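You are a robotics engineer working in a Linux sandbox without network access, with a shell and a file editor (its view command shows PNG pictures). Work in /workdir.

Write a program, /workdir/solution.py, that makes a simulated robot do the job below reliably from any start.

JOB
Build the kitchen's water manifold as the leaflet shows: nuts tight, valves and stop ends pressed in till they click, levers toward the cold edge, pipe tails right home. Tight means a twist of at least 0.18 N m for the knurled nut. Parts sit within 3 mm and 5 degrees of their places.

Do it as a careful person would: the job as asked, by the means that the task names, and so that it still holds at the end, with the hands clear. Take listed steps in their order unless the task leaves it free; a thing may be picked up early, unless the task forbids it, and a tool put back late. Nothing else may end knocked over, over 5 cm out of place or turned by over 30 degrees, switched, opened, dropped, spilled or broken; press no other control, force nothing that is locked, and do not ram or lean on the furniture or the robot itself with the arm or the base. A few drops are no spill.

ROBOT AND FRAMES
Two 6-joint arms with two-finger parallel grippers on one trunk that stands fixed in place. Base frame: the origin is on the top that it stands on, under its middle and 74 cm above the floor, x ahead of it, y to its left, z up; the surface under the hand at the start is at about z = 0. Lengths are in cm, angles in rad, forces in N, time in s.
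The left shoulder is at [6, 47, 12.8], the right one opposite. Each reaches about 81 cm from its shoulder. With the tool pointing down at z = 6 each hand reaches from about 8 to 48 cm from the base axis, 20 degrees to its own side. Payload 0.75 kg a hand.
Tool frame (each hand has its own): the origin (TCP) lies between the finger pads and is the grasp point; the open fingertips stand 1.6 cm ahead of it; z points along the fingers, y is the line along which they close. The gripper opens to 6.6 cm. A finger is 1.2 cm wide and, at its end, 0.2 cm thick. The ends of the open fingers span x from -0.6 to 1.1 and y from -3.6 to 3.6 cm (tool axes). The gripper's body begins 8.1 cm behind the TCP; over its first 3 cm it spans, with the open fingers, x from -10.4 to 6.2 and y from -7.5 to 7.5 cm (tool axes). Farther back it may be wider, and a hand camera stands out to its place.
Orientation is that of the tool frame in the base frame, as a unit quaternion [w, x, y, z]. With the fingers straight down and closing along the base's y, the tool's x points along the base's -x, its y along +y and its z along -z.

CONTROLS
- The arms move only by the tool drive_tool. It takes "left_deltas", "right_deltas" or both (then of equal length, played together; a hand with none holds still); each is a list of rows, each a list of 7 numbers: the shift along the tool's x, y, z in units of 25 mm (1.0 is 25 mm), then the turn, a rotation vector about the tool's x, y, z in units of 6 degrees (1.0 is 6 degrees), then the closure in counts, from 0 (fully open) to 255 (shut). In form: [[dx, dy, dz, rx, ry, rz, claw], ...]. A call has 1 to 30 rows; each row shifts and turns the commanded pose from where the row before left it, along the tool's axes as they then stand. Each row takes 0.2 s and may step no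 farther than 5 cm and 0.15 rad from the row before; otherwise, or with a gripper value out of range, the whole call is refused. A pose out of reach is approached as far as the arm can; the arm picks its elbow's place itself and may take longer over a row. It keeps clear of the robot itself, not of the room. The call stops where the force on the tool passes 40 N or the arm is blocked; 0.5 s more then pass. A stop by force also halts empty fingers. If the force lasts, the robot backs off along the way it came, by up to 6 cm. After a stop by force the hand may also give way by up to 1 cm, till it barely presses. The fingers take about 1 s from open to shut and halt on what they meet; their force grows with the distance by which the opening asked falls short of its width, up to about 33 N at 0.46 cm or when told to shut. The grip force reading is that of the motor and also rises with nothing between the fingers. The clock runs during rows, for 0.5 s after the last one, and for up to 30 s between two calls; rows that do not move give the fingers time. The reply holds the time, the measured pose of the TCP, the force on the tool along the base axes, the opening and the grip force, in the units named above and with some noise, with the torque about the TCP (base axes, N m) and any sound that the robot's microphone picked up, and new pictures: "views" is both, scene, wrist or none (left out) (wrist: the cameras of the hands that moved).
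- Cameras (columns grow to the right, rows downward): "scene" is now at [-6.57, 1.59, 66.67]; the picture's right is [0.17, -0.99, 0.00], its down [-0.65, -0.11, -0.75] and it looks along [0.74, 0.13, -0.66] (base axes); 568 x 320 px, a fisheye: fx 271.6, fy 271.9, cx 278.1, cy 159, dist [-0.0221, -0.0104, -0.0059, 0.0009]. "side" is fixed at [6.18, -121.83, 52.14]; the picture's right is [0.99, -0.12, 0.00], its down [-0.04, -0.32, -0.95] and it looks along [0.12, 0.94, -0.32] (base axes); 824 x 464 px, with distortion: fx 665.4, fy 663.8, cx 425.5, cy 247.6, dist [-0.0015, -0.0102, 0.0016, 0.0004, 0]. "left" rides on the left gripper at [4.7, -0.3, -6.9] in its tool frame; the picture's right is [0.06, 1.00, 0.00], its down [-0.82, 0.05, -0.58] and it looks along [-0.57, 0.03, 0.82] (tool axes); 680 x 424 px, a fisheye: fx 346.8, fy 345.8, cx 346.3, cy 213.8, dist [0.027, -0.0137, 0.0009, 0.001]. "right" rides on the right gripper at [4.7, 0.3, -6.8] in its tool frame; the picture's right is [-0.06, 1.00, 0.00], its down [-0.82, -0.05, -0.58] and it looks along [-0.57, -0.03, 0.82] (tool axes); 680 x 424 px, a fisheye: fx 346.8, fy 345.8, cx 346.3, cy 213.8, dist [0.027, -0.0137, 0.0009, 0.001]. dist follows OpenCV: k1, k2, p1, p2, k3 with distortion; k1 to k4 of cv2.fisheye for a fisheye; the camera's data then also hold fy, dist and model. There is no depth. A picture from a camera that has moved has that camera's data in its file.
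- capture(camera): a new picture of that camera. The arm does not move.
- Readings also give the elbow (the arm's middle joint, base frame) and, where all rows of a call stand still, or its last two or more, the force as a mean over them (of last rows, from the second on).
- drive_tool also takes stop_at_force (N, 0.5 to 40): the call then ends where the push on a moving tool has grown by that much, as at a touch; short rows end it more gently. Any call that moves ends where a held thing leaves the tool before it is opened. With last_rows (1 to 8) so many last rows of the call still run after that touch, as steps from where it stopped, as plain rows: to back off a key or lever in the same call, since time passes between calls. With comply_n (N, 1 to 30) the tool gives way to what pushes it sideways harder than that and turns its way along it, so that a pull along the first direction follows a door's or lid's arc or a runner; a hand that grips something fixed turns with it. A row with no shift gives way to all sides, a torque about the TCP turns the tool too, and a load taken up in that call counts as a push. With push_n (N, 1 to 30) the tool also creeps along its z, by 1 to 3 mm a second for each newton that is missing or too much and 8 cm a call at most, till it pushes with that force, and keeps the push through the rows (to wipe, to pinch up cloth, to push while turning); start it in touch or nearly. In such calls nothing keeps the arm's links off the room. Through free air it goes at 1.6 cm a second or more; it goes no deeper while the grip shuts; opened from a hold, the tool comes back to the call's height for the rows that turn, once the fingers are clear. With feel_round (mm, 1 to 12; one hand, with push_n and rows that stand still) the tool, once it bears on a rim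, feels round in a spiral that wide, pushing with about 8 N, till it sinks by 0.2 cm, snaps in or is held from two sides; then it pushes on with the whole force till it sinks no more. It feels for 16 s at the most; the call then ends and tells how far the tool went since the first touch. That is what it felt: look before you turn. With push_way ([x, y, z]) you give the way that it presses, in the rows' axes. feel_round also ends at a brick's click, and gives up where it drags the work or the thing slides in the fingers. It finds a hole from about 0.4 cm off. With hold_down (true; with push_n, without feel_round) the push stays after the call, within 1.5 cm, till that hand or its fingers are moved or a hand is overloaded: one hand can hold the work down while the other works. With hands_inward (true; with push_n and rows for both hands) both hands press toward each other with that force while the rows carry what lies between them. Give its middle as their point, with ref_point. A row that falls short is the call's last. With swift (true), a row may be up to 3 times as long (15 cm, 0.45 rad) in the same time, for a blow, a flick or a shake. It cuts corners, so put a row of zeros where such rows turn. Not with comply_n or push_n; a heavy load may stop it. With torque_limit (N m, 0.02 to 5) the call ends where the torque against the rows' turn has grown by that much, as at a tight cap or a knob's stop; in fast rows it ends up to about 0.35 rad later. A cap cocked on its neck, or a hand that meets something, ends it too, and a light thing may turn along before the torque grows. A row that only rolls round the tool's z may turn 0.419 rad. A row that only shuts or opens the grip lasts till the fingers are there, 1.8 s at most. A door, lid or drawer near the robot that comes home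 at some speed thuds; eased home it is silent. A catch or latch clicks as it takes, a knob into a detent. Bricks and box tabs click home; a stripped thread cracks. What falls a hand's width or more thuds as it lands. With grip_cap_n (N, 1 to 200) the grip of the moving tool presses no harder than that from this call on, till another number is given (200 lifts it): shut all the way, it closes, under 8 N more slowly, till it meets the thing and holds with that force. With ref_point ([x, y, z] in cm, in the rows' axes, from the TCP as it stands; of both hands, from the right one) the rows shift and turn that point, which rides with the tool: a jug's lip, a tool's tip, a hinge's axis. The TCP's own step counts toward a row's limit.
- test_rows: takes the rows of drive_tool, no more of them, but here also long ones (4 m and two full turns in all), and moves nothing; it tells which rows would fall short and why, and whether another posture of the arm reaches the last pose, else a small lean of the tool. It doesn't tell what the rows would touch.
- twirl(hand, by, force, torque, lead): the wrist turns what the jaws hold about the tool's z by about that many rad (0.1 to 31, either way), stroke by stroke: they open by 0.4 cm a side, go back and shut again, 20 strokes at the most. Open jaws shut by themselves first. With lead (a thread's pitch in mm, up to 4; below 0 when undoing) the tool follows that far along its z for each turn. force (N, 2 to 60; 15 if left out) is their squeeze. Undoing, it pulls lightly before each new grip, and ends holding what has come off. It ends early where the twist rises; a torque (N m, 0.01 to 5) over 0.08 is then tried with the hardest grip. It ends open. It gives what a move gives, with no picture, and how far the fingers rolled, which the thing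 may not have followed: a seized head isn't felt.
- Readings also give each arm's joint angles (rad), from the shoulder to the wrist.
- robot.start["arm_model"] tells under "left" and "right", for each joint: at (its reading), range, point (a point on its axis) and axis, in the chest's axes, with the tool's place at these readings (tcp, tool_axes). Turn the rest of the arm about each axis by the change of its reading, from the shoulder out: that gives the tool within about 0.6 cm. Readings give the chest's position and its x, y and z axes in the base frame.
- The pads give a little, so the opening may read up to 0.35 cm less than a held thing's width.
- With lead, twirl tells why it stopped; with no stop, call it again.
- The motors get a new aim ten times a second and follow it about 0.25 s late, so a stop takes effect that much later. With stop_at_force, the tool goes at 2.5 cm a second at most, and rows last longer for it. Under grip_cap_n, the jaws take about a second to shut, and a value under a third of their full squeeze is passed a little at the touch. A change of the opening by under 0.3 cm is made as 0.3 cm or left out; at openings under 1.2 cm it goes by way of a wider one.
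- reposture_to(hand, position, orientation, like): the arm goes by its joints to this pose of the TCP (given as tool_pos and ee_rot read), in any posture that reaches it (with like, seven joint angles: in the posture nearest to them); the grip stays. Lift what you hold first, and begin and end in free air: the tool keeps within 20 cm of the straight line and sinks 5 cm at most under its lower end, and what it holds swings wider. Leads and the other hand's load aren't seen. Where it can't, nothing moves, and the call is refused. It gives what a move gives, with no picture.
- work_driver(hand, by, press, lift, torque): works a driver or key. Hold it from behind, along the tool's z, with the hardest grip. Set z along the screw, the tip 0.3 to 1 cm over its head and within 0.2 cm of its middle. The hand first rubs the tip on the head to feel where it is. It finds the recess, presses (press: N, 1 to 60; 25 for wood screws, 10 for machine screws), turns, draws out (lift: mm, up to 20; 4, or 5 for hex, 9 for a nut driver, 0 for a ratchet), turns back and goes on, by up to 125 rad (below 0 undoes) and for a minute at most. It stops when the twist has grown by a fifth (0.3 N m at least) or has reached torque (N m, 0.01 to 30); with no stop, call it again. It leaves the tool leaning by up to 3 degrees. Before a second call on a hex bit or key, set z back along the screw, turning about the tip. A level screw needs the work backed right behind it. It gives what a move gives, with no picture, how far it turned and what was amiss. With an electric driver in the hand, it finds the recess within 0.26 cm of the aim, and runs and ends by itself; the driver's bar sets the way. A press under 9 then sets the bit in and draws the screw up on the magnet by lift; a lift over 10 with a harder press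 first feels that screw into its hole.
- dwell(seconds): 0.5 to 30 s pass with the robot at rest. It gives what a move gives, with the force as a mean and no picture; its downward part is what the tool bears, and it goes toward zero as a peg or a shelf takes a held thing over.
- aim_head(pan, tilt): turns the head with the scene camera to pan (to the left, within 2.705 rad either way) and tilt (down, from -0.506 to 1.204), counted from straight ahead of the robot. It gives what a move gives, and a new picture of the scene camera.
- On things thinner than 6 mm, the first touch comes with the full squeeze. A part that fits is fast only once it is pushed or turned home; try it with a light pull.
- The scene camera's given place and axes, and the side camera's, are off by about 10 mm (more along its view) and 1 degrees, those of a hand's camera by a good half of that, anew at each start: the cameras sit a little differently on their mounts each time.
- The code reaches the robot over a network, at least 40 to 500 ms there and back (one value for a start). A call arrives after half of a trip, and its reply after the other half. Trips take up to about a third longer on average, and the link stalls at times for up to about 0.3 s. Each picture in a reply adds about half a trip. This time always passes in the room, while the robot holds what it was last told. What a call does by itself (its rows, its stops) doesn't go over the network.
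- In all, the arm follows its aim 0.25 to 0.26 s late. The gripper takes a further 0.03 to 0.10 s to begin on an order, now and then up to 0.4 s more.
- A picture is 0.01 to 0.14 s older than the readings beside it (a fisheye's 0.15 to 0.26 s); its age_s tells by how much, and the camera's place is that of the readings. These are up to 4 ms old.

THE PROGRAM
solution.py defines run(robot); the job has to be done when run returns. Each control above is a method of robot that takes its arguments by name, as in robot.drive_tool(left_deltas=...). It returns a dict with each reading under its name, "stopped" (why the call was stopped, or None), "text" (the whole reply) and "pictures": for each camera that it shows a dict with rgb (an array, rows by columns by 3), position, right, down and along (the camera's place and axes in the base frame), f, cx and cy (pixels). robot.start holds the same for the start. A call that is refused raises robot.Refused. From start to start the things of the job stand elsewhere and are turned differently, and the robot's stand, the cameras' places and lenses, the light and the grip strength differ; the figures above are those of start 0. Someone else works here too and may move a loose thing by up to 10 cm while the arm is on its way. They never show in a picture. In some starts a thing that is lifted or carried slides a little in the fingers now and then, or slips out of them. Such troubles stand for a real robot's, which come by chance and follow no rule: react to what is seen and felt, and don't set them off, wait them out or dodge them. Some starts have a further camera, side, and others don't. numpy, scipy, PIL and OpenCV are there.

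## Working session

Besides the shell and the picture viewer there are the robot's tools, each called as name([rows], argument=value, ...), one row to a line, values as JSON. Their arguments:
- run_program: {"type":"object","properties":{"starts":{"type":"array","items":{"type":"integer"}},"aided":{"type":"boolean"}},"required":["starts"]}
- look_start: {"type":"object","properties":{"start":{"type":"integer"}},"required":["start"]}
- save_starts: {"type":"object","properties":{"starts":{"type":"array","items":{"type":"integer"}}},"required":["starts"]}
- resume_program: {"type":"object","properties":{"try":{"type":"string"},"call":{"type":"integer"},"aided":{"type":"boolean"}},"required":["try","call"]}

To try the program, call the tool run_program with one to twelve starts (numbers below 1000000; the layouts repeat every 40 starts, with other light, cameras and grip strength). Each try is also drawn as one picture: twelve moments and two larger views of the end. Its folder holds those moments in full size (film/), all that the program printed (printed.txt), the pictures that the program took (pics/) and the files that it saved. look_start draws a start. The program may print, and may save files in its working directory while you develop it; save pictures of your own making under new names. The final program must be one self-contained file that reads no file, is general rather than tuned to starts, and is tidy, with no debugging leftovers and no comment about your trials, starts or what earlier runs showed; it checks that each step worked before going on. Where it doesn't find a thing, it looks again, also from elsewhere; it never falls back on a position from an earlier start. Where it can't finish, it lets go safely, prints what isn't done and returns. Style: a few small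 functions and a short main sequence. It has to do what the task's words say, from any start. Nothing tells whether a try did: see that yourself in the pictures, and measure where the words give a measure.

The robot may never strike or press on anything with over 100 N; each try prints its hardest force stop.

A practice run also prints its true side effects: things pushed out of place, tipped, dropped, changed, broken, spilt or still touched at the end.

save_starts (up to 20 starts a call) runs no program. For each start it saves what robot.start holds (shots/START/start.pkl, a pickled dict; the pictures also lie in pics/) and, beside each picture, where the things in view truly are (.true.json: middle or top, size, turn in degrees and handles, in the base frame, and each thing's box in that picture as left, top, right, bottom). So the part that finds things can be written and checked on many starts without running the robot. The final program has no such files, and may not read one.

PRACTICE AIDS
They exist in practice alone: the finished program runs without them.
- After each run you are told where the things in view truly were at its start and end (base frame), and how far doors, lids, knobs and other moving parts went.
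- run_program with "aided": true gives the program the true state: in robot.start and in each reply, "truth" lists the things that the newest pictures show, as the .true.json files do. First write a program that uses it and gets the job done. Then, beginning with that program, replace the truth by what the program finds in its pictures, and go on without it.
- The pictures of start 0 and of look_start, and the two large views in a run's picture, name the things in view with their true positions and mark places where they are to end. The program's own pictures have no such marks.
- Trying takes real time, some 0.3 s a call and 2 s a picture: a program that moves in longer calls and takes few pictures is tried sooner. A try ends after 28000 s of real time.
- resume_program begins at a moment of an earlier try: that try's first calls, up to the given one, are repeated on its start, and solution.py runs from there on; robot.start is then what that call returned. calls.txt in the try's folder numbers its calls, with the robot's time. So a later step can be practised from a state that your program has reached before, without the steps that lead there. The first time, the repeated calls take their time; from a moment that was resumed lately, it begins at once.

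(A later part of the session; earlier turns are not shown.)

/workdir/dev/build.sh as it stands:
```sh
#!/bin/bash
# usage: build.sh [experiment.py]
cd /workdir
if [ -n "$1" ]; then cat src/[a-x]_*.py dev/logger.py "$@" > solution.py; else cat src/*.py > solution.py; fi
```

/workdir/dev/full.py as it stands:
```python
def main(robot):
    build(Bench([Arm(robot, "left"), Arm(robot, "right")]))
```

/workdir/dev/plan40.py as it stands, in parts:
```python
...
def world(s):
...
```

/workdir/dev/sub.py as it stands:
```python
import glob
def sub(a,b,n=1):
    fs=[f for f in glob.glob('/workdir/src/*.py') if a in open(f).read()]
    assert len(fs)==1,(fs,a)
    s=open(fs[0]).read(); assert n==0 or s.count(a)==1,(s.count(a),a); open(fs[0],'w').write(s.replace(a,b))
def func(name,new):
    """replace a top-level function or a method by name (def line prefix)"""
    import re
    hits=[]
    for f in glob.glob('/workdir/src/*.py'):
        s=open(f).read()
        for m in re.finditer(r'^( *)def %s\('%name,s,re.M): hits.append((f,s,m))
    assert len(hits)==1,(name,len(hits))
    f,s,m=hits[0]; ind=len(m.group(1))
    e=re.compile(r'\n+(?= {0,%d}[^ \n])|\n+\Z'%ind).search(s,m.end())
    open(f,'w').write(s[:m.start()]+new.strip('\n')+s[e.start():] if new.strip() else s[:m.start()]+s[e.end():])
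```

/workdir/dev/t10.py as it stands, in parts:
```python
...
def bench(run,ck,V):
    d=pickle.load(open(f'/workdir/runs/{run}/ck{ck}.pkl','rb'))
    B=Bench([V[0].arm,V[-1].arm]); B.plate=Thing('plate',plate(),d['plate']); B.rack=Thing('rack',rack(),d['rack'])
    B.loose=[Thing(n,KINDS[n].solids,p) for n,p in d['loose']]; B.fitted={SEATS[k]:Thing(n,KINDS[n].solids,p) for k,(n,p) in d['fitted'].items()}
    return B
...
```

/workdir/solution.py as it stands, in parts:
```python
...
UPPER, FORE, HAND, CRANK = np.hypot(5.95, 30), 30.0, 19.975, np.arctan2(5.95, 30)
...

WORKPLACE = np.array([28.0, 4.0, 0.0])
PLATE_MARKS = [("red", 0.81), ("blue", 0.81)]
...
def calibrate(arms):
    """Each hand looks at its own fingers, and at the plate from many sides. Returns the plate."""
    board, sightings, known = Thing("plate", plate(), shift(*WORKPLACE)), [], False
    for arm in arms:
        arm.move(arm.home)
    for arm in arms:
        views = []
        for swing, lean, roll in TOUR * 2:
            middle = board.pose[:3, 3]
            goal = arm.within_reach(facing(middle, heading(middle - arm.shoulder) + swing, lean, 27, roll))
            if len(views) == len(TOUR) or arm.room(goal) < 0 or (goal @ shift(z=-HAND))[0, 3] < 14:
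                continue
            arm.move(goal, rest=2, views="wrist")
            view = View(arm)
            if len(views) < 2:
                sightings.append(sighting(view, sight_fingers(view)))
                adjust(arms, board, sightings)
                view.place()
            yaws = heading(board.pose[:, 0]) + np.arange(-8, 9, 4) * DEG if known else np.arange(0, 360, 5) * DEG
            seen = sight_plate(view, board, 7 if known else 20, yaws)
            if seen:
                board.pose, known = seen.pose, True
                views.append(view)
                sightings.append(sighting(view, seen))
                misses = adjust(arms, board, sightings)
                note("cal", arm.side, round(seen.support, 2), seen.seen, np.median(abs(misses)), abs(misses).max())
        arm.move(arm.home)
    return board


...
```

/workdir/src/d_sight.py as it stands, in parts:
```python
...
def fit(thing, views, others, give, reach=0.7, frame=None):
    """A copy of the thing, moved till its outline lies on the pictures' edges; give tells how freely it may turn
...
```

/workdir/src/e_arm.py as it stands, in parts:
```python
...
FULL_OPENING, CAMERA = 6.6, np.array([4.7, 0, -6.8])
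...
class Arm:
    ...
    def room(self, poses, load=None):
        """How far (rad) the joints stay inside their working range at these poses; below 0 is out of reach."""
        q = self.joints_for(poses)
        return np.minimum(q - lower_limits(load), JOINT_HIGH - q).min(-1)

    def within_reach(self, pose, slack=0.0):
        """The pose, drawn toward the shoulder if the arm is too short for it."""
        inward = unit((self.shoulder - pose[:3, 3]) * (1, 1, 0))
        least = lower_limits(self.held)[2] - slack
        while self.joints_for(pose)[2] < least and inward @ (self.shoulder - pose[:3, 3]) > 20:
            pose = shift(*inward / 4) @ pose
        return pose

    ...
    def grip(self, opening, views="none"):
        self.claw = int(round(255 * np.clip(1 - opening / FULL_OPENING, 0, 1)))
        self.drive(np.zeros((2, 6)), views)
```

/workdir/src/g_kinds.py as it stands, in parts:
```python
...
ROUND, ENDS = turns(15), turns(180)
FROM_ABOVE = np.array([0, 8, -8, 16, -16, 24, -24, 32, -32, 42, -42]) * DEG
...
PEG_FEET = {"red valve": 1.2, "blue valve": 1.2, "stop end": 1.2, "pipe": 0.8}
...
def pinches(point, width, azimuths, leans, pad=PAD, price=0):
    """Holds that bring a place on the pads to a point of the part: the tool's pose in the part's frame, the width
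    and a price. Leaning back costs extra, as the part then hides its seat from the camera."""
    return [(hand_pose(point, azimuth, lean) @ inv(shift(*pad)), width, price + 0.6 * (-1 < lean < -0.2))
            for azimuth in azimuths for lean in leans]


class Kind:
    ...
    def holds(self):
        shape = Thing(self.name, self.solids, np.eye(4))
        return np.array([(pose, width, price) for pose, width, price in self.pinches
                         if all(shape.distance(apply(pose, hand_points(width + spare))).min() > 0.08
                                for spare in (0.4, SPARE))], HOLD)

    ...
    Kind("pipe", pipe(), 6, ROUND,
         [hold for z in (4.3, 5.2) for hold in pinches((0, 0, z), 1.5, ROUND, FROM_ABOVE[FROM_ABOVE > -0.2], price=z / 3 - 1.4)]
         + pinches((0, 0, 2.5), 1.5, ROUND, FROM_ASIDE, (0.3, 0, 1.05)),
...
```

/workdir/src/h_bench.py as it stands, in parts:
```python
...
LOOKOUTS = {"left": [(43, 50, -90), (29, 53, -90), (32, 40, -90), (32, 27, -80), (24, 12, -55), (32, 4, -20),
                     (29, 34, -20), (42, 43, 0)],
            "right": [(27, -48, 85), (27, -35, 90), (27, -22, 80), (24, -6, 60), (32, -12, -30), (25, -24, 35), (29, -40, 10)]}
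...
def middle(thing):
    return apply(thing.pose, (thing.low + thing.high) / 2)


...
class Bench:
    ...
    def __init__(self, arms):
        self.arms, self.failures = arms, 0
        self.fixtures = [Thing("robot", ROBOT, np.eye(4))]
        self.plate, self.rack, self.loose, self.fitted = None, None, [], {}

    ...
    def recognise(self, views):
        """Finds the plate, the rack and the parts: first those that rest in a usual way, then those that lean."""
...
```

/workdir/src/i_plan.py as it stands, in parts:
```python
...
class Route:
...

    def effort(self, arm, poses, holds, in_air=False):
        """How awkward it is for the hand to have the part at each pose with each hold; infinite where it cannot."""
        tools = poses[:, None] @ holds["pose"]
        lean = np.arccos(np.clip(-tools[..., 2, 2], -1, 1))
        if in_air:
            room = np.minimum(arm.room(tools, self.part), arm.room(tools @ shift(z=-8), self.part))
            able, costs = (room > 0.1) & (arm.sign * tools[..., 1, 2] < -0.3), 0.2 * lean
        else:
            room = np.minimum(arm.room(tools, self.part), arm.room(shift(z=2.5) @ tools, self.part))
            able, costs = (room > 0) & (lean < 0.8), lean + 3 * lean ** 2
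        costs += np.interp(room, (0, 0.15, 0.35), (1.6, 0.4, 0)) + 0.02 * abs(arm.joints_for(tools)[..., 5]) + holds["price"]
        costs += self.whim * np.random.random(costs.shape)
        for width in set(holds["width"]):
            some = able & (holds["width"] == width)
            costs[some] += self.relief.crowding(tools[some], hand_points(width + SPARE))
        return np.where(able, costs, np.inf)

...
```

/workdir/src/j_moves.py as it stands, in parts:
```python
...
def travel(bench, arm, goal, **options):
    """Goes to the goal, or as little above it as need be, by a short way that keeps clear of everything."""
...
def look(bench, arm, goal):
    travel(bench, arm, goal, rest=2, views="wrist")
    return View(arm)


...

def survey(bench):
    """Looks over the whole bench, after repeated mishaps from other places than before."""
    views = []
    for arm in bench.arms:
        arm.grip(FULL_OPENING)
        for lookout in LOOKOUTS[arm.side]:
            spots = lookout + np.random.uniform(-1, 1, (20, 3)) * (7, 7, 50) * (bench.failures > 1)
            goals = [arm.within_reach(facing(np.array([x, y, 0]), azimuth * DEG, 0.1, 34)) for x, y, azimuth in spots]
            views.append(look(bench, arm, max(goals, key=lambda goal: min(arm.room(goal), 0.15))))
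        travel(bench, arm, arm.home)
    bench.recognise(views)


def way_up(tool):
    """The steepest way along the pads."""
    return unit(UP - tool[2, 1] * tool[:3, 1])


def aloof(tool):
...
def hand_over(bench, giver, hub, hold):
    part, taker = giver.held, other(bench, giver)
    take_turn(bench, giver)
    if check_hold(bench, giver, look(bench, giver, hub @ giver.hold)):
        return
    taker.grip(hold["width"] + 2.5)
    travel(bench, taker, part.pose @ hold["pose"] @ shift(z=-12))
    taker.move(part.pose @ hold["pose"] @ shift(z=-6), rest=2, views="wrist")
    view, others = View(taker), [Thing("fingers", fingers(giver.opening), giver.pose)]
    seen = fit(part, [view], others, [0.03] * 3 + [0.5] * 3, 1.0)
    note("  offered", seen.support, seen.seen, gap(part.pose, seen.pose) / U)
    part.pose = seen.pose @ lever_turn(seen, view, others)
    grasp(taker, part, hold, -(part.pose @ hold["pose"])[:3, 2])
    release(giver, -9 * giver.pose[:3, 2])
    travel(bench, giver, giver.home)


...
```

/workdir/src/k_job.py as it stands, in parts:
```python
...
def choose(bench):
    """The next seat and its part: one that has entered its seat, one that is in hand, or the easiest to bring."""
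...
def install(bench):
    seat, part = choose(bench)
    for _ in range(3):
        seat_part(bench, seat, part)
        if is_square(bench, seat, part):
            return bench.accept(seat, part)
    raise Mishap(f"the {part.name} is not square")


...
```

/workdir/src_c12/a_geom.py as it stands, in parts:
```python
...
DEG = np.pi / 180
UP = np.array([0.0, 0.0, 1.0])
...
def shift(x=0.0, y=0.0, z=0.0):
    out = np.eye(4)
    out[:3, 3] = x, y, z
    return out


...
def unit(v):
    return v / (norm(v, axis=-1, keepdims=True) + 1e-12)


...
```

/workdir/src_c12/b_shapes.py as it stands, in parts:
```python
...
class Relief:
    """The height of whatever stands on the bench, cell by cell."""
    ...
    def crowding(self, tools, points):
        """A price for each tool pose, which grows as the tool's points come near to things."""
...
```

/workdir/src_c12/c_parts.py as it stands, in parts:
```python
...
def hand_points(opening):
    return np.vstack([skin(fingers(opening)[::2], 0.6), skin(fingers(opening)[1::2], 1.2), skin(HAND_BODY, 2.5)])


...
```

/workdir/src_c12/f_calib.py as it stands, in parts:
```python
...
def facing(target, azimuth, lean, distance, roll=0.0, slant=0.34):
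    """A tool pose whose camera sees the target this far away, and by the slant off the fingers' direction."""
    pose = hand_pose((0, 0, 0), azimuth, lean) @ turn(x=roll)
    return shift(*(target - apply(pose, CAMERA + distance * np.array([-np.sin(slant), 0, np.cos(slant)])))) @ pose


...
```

View /workdir/out/a.png

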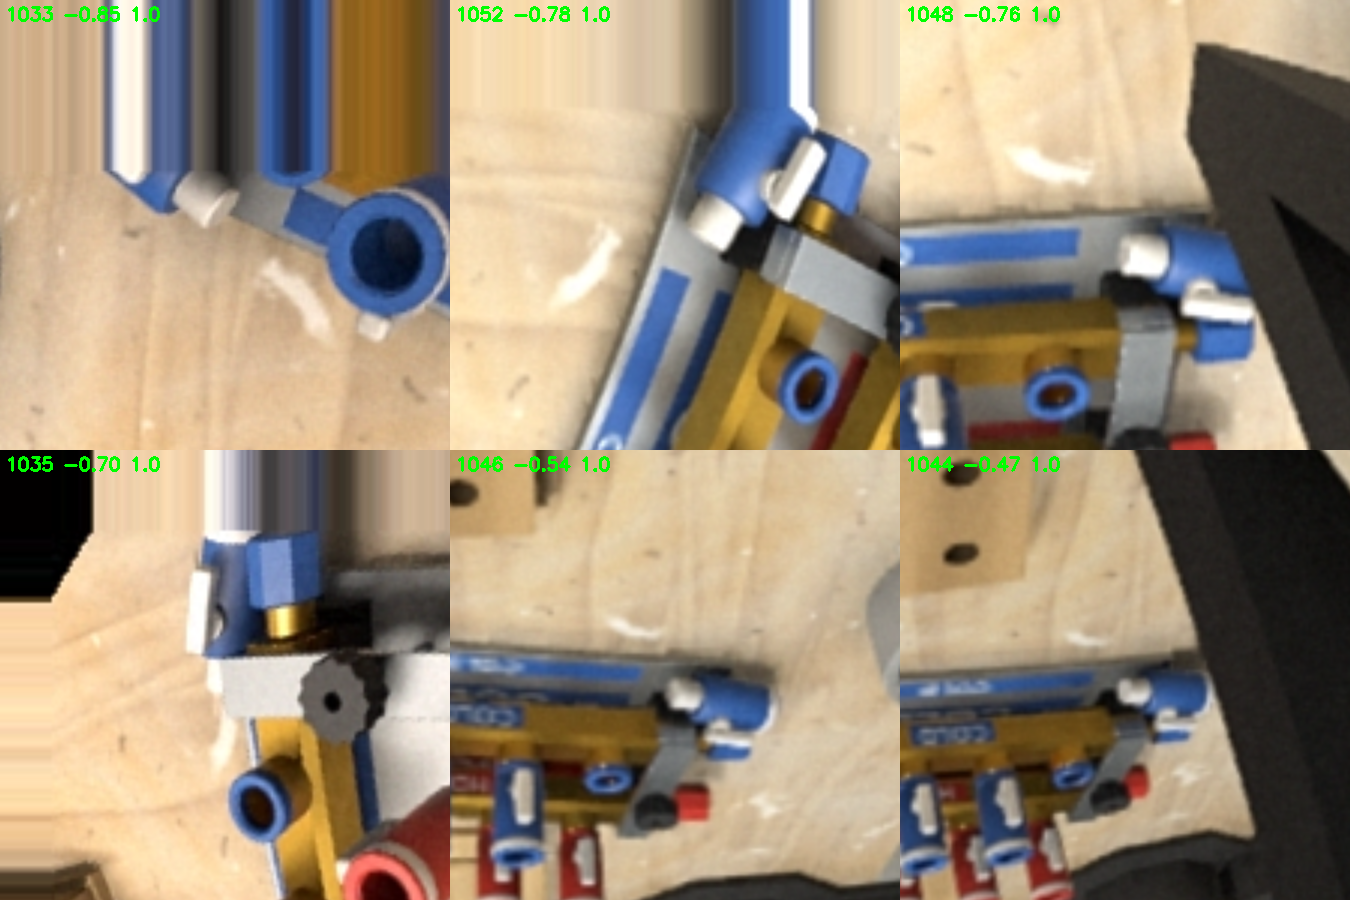

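```bash
cd /workdir/dev; python3 - <<'E'
from sub import *
sub('''    def effort(self, arm, poses, holds, in_air=False):
''','''    def end_on(self, holds):
        """Whether the hand's camera looks so nearly along a peg that it cannot tell how the peg leans."""
        eyes = holds["pose"][:, :3, :3] @ CAMERA + holds["pose"][:, :3, 3]
        return (unit(eyes - self.part.high * UP)[:, 2] > 0.94) & (self.part.name in PEG_FEET)

    def effort(self, arm, poses, holds, in_air=False):
''')
sub("able, costs = (room > 0) & (lean < 0.8), lean + 3 * lean ** 2","able, costs = (room > 0) & (lean < 0.8) & ~self.end_on(holds), lean + 3 * lean ** 2")
sub("pinches((0, 0, z), 1.5, ROUND, FROM_ABOVE[FROM_ABOVE > -0.2], price","pinches((0, 0, z), 1.5, ROUND, FROM_ABOVE, price")
func('survey','''
def survey(bench):
    """Looks over the whole bench, after repeated mishaps from other places than before, and round the part
    that was handled last."""
    views, relief = [], Relief(bench.fixtures)
    for arm in bench.arms:
        arm.grip(FULL_OPENING)
        lookouts = [(lookout, np.array([7, 7, 50]) * (bench.failures > 1)) for lookout in LOOKOUTS[arm.side]]
        lookouts += [((*middle(bench.latest)[:2], azimuth), (3, 3, 40)) for azimuth in (-120, 0, 120) if bench.latest]
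        for lookout, spread in lookouts:
            spots = lookout + np.random.uniform(-1, 1, (20, 3)) * spread
            goals = np.array([arm.within_reach(facing(np.array([x, y, 0]), azimuth * DEG, 0.1, 34)) for x, y, azimuth in spots])
            ease = np.minimum(arm.room(goals), 0.15) - relief.crowding(goals @ shift(z=-2), hand_points(FULL_OPENING))
            if ease.max() > 0 or not any(spread):
                views.append(look(bench, arm, goals[ease.argmax()]))
        travel(bench, arm, arm.home)
    bench.recognise(views)
''')
sub("self.arms, self.failures = arms, 0","self.arms, self.failures, self.latest = arms, 0, None")
sub('''    seat, part = choose(bench)
    for _ in range(3):''','''    seat, part = choose(bench)
    bench.latest = part
    for _ in range(3):''')
sub("seen = fit(part, [view], others, [0.03] * 3 + [0.5] * 3, 1.0)","seen = fit(part, [view], others, [0.04] * 3 + [0.5] * 3, 1.0)")
E
cat > t81.py <<'E'
from plan40 import *
B=world(33); relief=Relief(B.fixtures)
for arm in B.arms:
    for lookout in LOOKOUTS[arm.side]:
        g=arm.within_reach(facing(np.array([*lookout[:2],0]),lookout[2]*DEG,.1,34))[None]
        print(arm.side,lookout,arm.room(g),relief.crowding(g@shift(z=-2),hand_points(6.6)),g[0,:3,3])
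for p in (12,6),(18,8),(30,0),(25,-20),(40,40),(45,-20),(25,45):
    for arm in B.arms:
        out=[]
        for az in -120,0,120:
            spots=(*p,az)+np.random.uniform(-1,1,(20,3))*(3,3,40)
            goals=np.array([arm.within_reach(facing(np.array([x,y,0]),a*DEG,.1,34)) for x,y,a in spots])
            ease=np.minimum(arm.room(goals),.15)-relief.crowding(goals@shift(z=-2),hand_points(6.6)); k=ease.argmax()
            out.append('%.2f %s %.0f'%(ease.max(),goals[k,:3,3].round(),spots[k,2]))
        print(p,arm.side,out)
E
OMP_NUM_THREADS=1 python3 t81.py; (OMP_NUM_THREADS=1 timeout 500 python3 plan40.py $(seq 0 19) > ../out/p1.txt 2>&1 &) ; OMP_NUM_THREADS=1 timeout 500 python3 plan40.py $(seq 20 39) > ../out/p2.txt 2>&1; sleep 20; cat ../out/p1.txt ../out/p2.txt | awk '{o=$1; for(i=3;i<=NF;i++){split($i,a,":"); if (a[2]+0>1.9|| $i~/FAIL|L|nut/) o=o" "$i} print o}'
```

```text
left (43, 50, -90) [0.45] [0.] [43.   59.13 24.46]
left (29, 53, -90) [0.48] [0.] [29.   62.13 24.46]
left (32, 40, -90) [0.51] [0.] [32.   49.13 24.46]
left (32, 27, -80) [0.58] [0.] [30.42 35.99 24.46]
left (24, 12, -55) [0.63] [0.] [18.77 19.48 24.46]
left (32, 4, -20) [0.52] [0.] [23.42  7.12 24.46]
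left (29, 34, -20) [0.52] [0.] [20.42 37.12 24.46]
left (42, 43, 0) [0.62] [0.] [32.87 43.   24.46]
right (27, -48, 85) [0.47] [0.] [ 26.2  -57.09  24.46]
right (27, -35, 90) [0.5] [0.] [ 27.   -44.13  24.46]
right (27, -22, 80) [0.59] [0.] [ 25.42 -30.99  24.46]
right (24, -6, 60) [0.63] [0.] [ 19.44 -13.9   24.46]
right (32, -12, -30) [0.41] [0.] [24.1  -7.44 24.46]
right (25, -24, 35) [0.57] [0.] [ 17.52 -29.23  24.46]
right (29, -40, 10) [0.44] [0.] [ 20.01 -41.58  24.46]
(12, 6) left ['0.15 [12. 15. 24.] -92', '0.15 [ 3.  6. 24.] 12', '0.15 [23.  3. 24.] 158']
(12, 6) right ['0.05 [19.  1. 24.] -157', '0.15 [ 4. -1. 24.] 35', '0.15 [22. -1. 24.] 144']
(18, 8) left ['0.15 [25. 11. 24.] -157', '0.15 [ 8. 13. 24.] -29', '0.15 [28.  5. 24.] 153']
(18, 8) right ['0.04 [21.  0. 24.] -149', '0.15 [13.  3. 24.] 36', '0.15 [15. -2. 24.] 82']
(30, 0) left ['0.15 [35. 10. 24.] -116', '0.15 [25.  8. 24.] -35', '0.05 [33.  6. 24.] 148']
(30, 0) right ['0.05 [23. -1. 24.] -80', '0.15 [23. -6. 24.] 18', '0.15 [ 32. -10.  24.] 97']
(25, -20) left ['0.05 [22. -3. 24.] -90', '0.04 [13. -4. 24.] 3', '0.04 [19. -0. 24.] 89']
(25, -20) right ['0.15 [ 27. -14.  24.] -84', '0.15 [ 18. -24.  24.] 26', '0.15 [ 22. -28.  24.] 81']
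(40, 40) left ['0.15 [46. 47. 24.] -131', '0.15 [35. 38. 24.] 28', '0.15 [48. 30. 24.] 132']
(40, 40) right ['0.05 [28. -3. 24.] -155', '0.05 [21.  3. 24.] 18', '0.05 [28. -1. 24.] 157']
(45, -20) left ['0.05 [37.  6. 24.] -125', '0.05 [27. -1. 24.] -22', '0.04 [28.  3. 24.] 86']
(45, -20) right ['0.05 [ 44. -17.  24.] -124', '0.15 [ 40. -15.  24.] -33', '0.15 [ 48. -31.  24.] 116']
(25, 45) left ['0.15 [29. 52. 24.] -116', '0.15 [20. 48. 24.] -31', '0.15 [32. 37. 24.] 120']
(25, 45) right ['0.05 [19.  0. 24.] -140', '0.04 [12.  4. 24.] 13', '0.05 [21.  3. 24.] 126']
0 col:3.8l16 red:3.0r24 blu:3.2rHl0 pip:2.0l24 pip:3.1rSl8 pip:3.1rSl8
1 col:2.2l8 blu:3.1rSl16 blu:3.9rHl0 pip:2.0l24 pip:2.9rSl8 pip:2.7r24 pip:2.0r24
2 blu:2.0r24 red:3.5lHr0 blu:7.6rHl0 pip:2.0l24 pip:2.3r24 pip:2.1r24
3 cla:2.1lSr0 nut:2.0lSr0 red:3.9r32 blu:2.2r24 blu:4.0rHl0 pip:3.3r32 pip:2.0r24 pip:2.0r24
4 cla:4.1l24 blu:3.7rHl8
5 blu:2.6rHl0
6 blu:4.6rHl8 sto:4.7rSl24 pip:2.3r24 pip:2.0r24
7 red:3.2rSl16 red:3.2rSl16 blu:2.9rHl0 sto:3.1rSl16 sto:3.1rSl16 pip:3.1l32 pip:3.3rSl16 pip:3.3rSl16 pip:2.0r24
8 red:2.2r24 red:3.0lHr8 blu:3.6rHl0 pip:2.0l24 pip:3.1rSl8 pip:2.1r24
9 blu:3.8rHl0 sto:2.8rSl8 sto:2.8rSl8
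[13.64
10 cla:2.0lSr0 nut:2.0lSr0 blu:12.1rLlHr0
11 cla:2.0lSr0 nut:2.0lSr0 red:3.9r32 red:2.1r24 blu:3.3rHl8 pip:3.5r32 pip:2.2r24 pip:2.0r24
12 blu:2.8rHl0 sto:2.8rSl8 pip:2.0l24
13 col:2.7l24 red:3.1rSl16 blu:2.8rHl0 pip:2.0l24 pip:3.1rSl8 pip:3.1rSl8 pip:2.1r24
14 blu:2.8rHl0 sto:2.8rSl8 pip:2.0l24 pip:2.0r24
15 red:2.1r16 blu:2.9rHl0 pip:2.0l24 pip:3.1rSl8 pip:2.0r24
20 nut:2.1l2 blu:2.8rHl0
21 nut:2.4l4 blu:3.5rHl0 pip:2.0r24
22 nut:1.8l2 blu:3.6rHl0
23 blu:3.1rHl8 pip:2.0l24 pip:2.3r24 pip:2.0r24
24 blu:3.9rHl0 pip:2.1r24
[18.36
25 blu:11.5rLlHr0 sto:2.3r24
26 cla:2.1lSr0 nut:2.0lSr0 red:3.7r32 blu:3.6rHl0 pip:3.2r32 pip:2.0r24 pip:2.0r24
27 red:2.5r24 blu:3.7rHl0 pip:2.0r24
28 nut:2.0lSr0 red:3.9r32 blu:2.5r24 blu:5.1rHl0 pip:3.1r32 pip:2.0r24
29 cla:2.8lHr0 nut:2.0lSr0 blu:3.8rHl8 pip:2.0r16
30 nut:2.2l2 blu:3.4rHl0
31 cla:2.1lSr0 nut:2.0lSr0 blu:6.0rHl32
32 nut:2.0lSr0 red:2.7r24 pip:2.1r24
33 red:2.4r24 red:2.3r24 blu:3.7rHl0 sto:3.1rSl16 pip:3.1l32 pip:3.1r32 pip:3.1r32
34 hot:10.1lSl0 nut:4.3l6 blu:3.6rHl8
35 red:2.2r24 blu:3.2rHl0 sto:2.8rSl8 sto:2.8rSl8 pip:2.0l24 pip:3.1rSl8 pip:2.2r24
36 blu:2.8rHl0 sto:2.5r16
37 red:3.1rSl16 blu:6.2rHl8 pip:2.0l24 pip:3.1rSl8 pip:3.1rSl8 pip:2.0r24 pip:2.0r24
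38 blu:3.6rHl8 sto:3.2r32 pip:2.0r24
39 blu:4.3rHl8 sto:3.7r32
```

```bash
cd /workdir/dev; python3 - <<'E'
from sub import *
sub("    views, relief = [], Relief(bench.fixtures)\n","    views = []\n")
sub('''            ease = np.minimum(arm.room(goals), 0.15) - relief.crowding(goals @ shift(z=-2), hand_points(FULL_OPENING))
            if ease.max() > 0 or not any(spread):
''','''            ease = np.minimum(arm.room(goals), 0.15) * (goals[:, 0, 3] > CLEAR_OF_TRUNK)
            if ease.max() > 0:
''')
sub("(goal @ shift(z=-HAND))[0, 3] < 14:","(goal @ shift(z=-HAND))[0, 3] < CLEAR_OF_TRUNK:")
sub("WORKPLACE = np.array([28.0, 4.0, 0.0])","WORKPLACE, CLEAR_OF_TRUNK = np.array([28.0, 4.0, 0.0]), 14")
E
tail -4 ../out/p1.txt | cut -c1-200; cd ..; dev/build.sh dev/full.py; python3 -m pyflakes solution.py 2>/dev/null | head; python3 -c "import ast;ast.parse(open('solution.py').read())"; rm -rf src_c14; cp -r src src_c14
```

```text
14 9s col:1.2l8 red:1.1l16 red:1.2r16 red:0.8r8 blu:2.8rHl0 sto:2.8rSl8 sto:1.1r16 pip:2.0l24 pip:2.0r24 pip:1.1r16 pip:0.7r8
15 12s col:1.2l8 red:1.1l16 blu:1.4l16 red:2.1r16 blu:1.1r16 blu:2.9rHl0 pip:2.0l24 pip:3.1rSl8 pip:2.0r24 pip:1.3r16 pip:0.8r8
[15.44 -8.22  1.53] [-0.84  0.48  0.26]
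16 23s hot:0.7l8 cla:1.2l16 nut:2.2lSr0 blu:11.7rLrHl0 pip:1.1r16 pip:0.7r8
```

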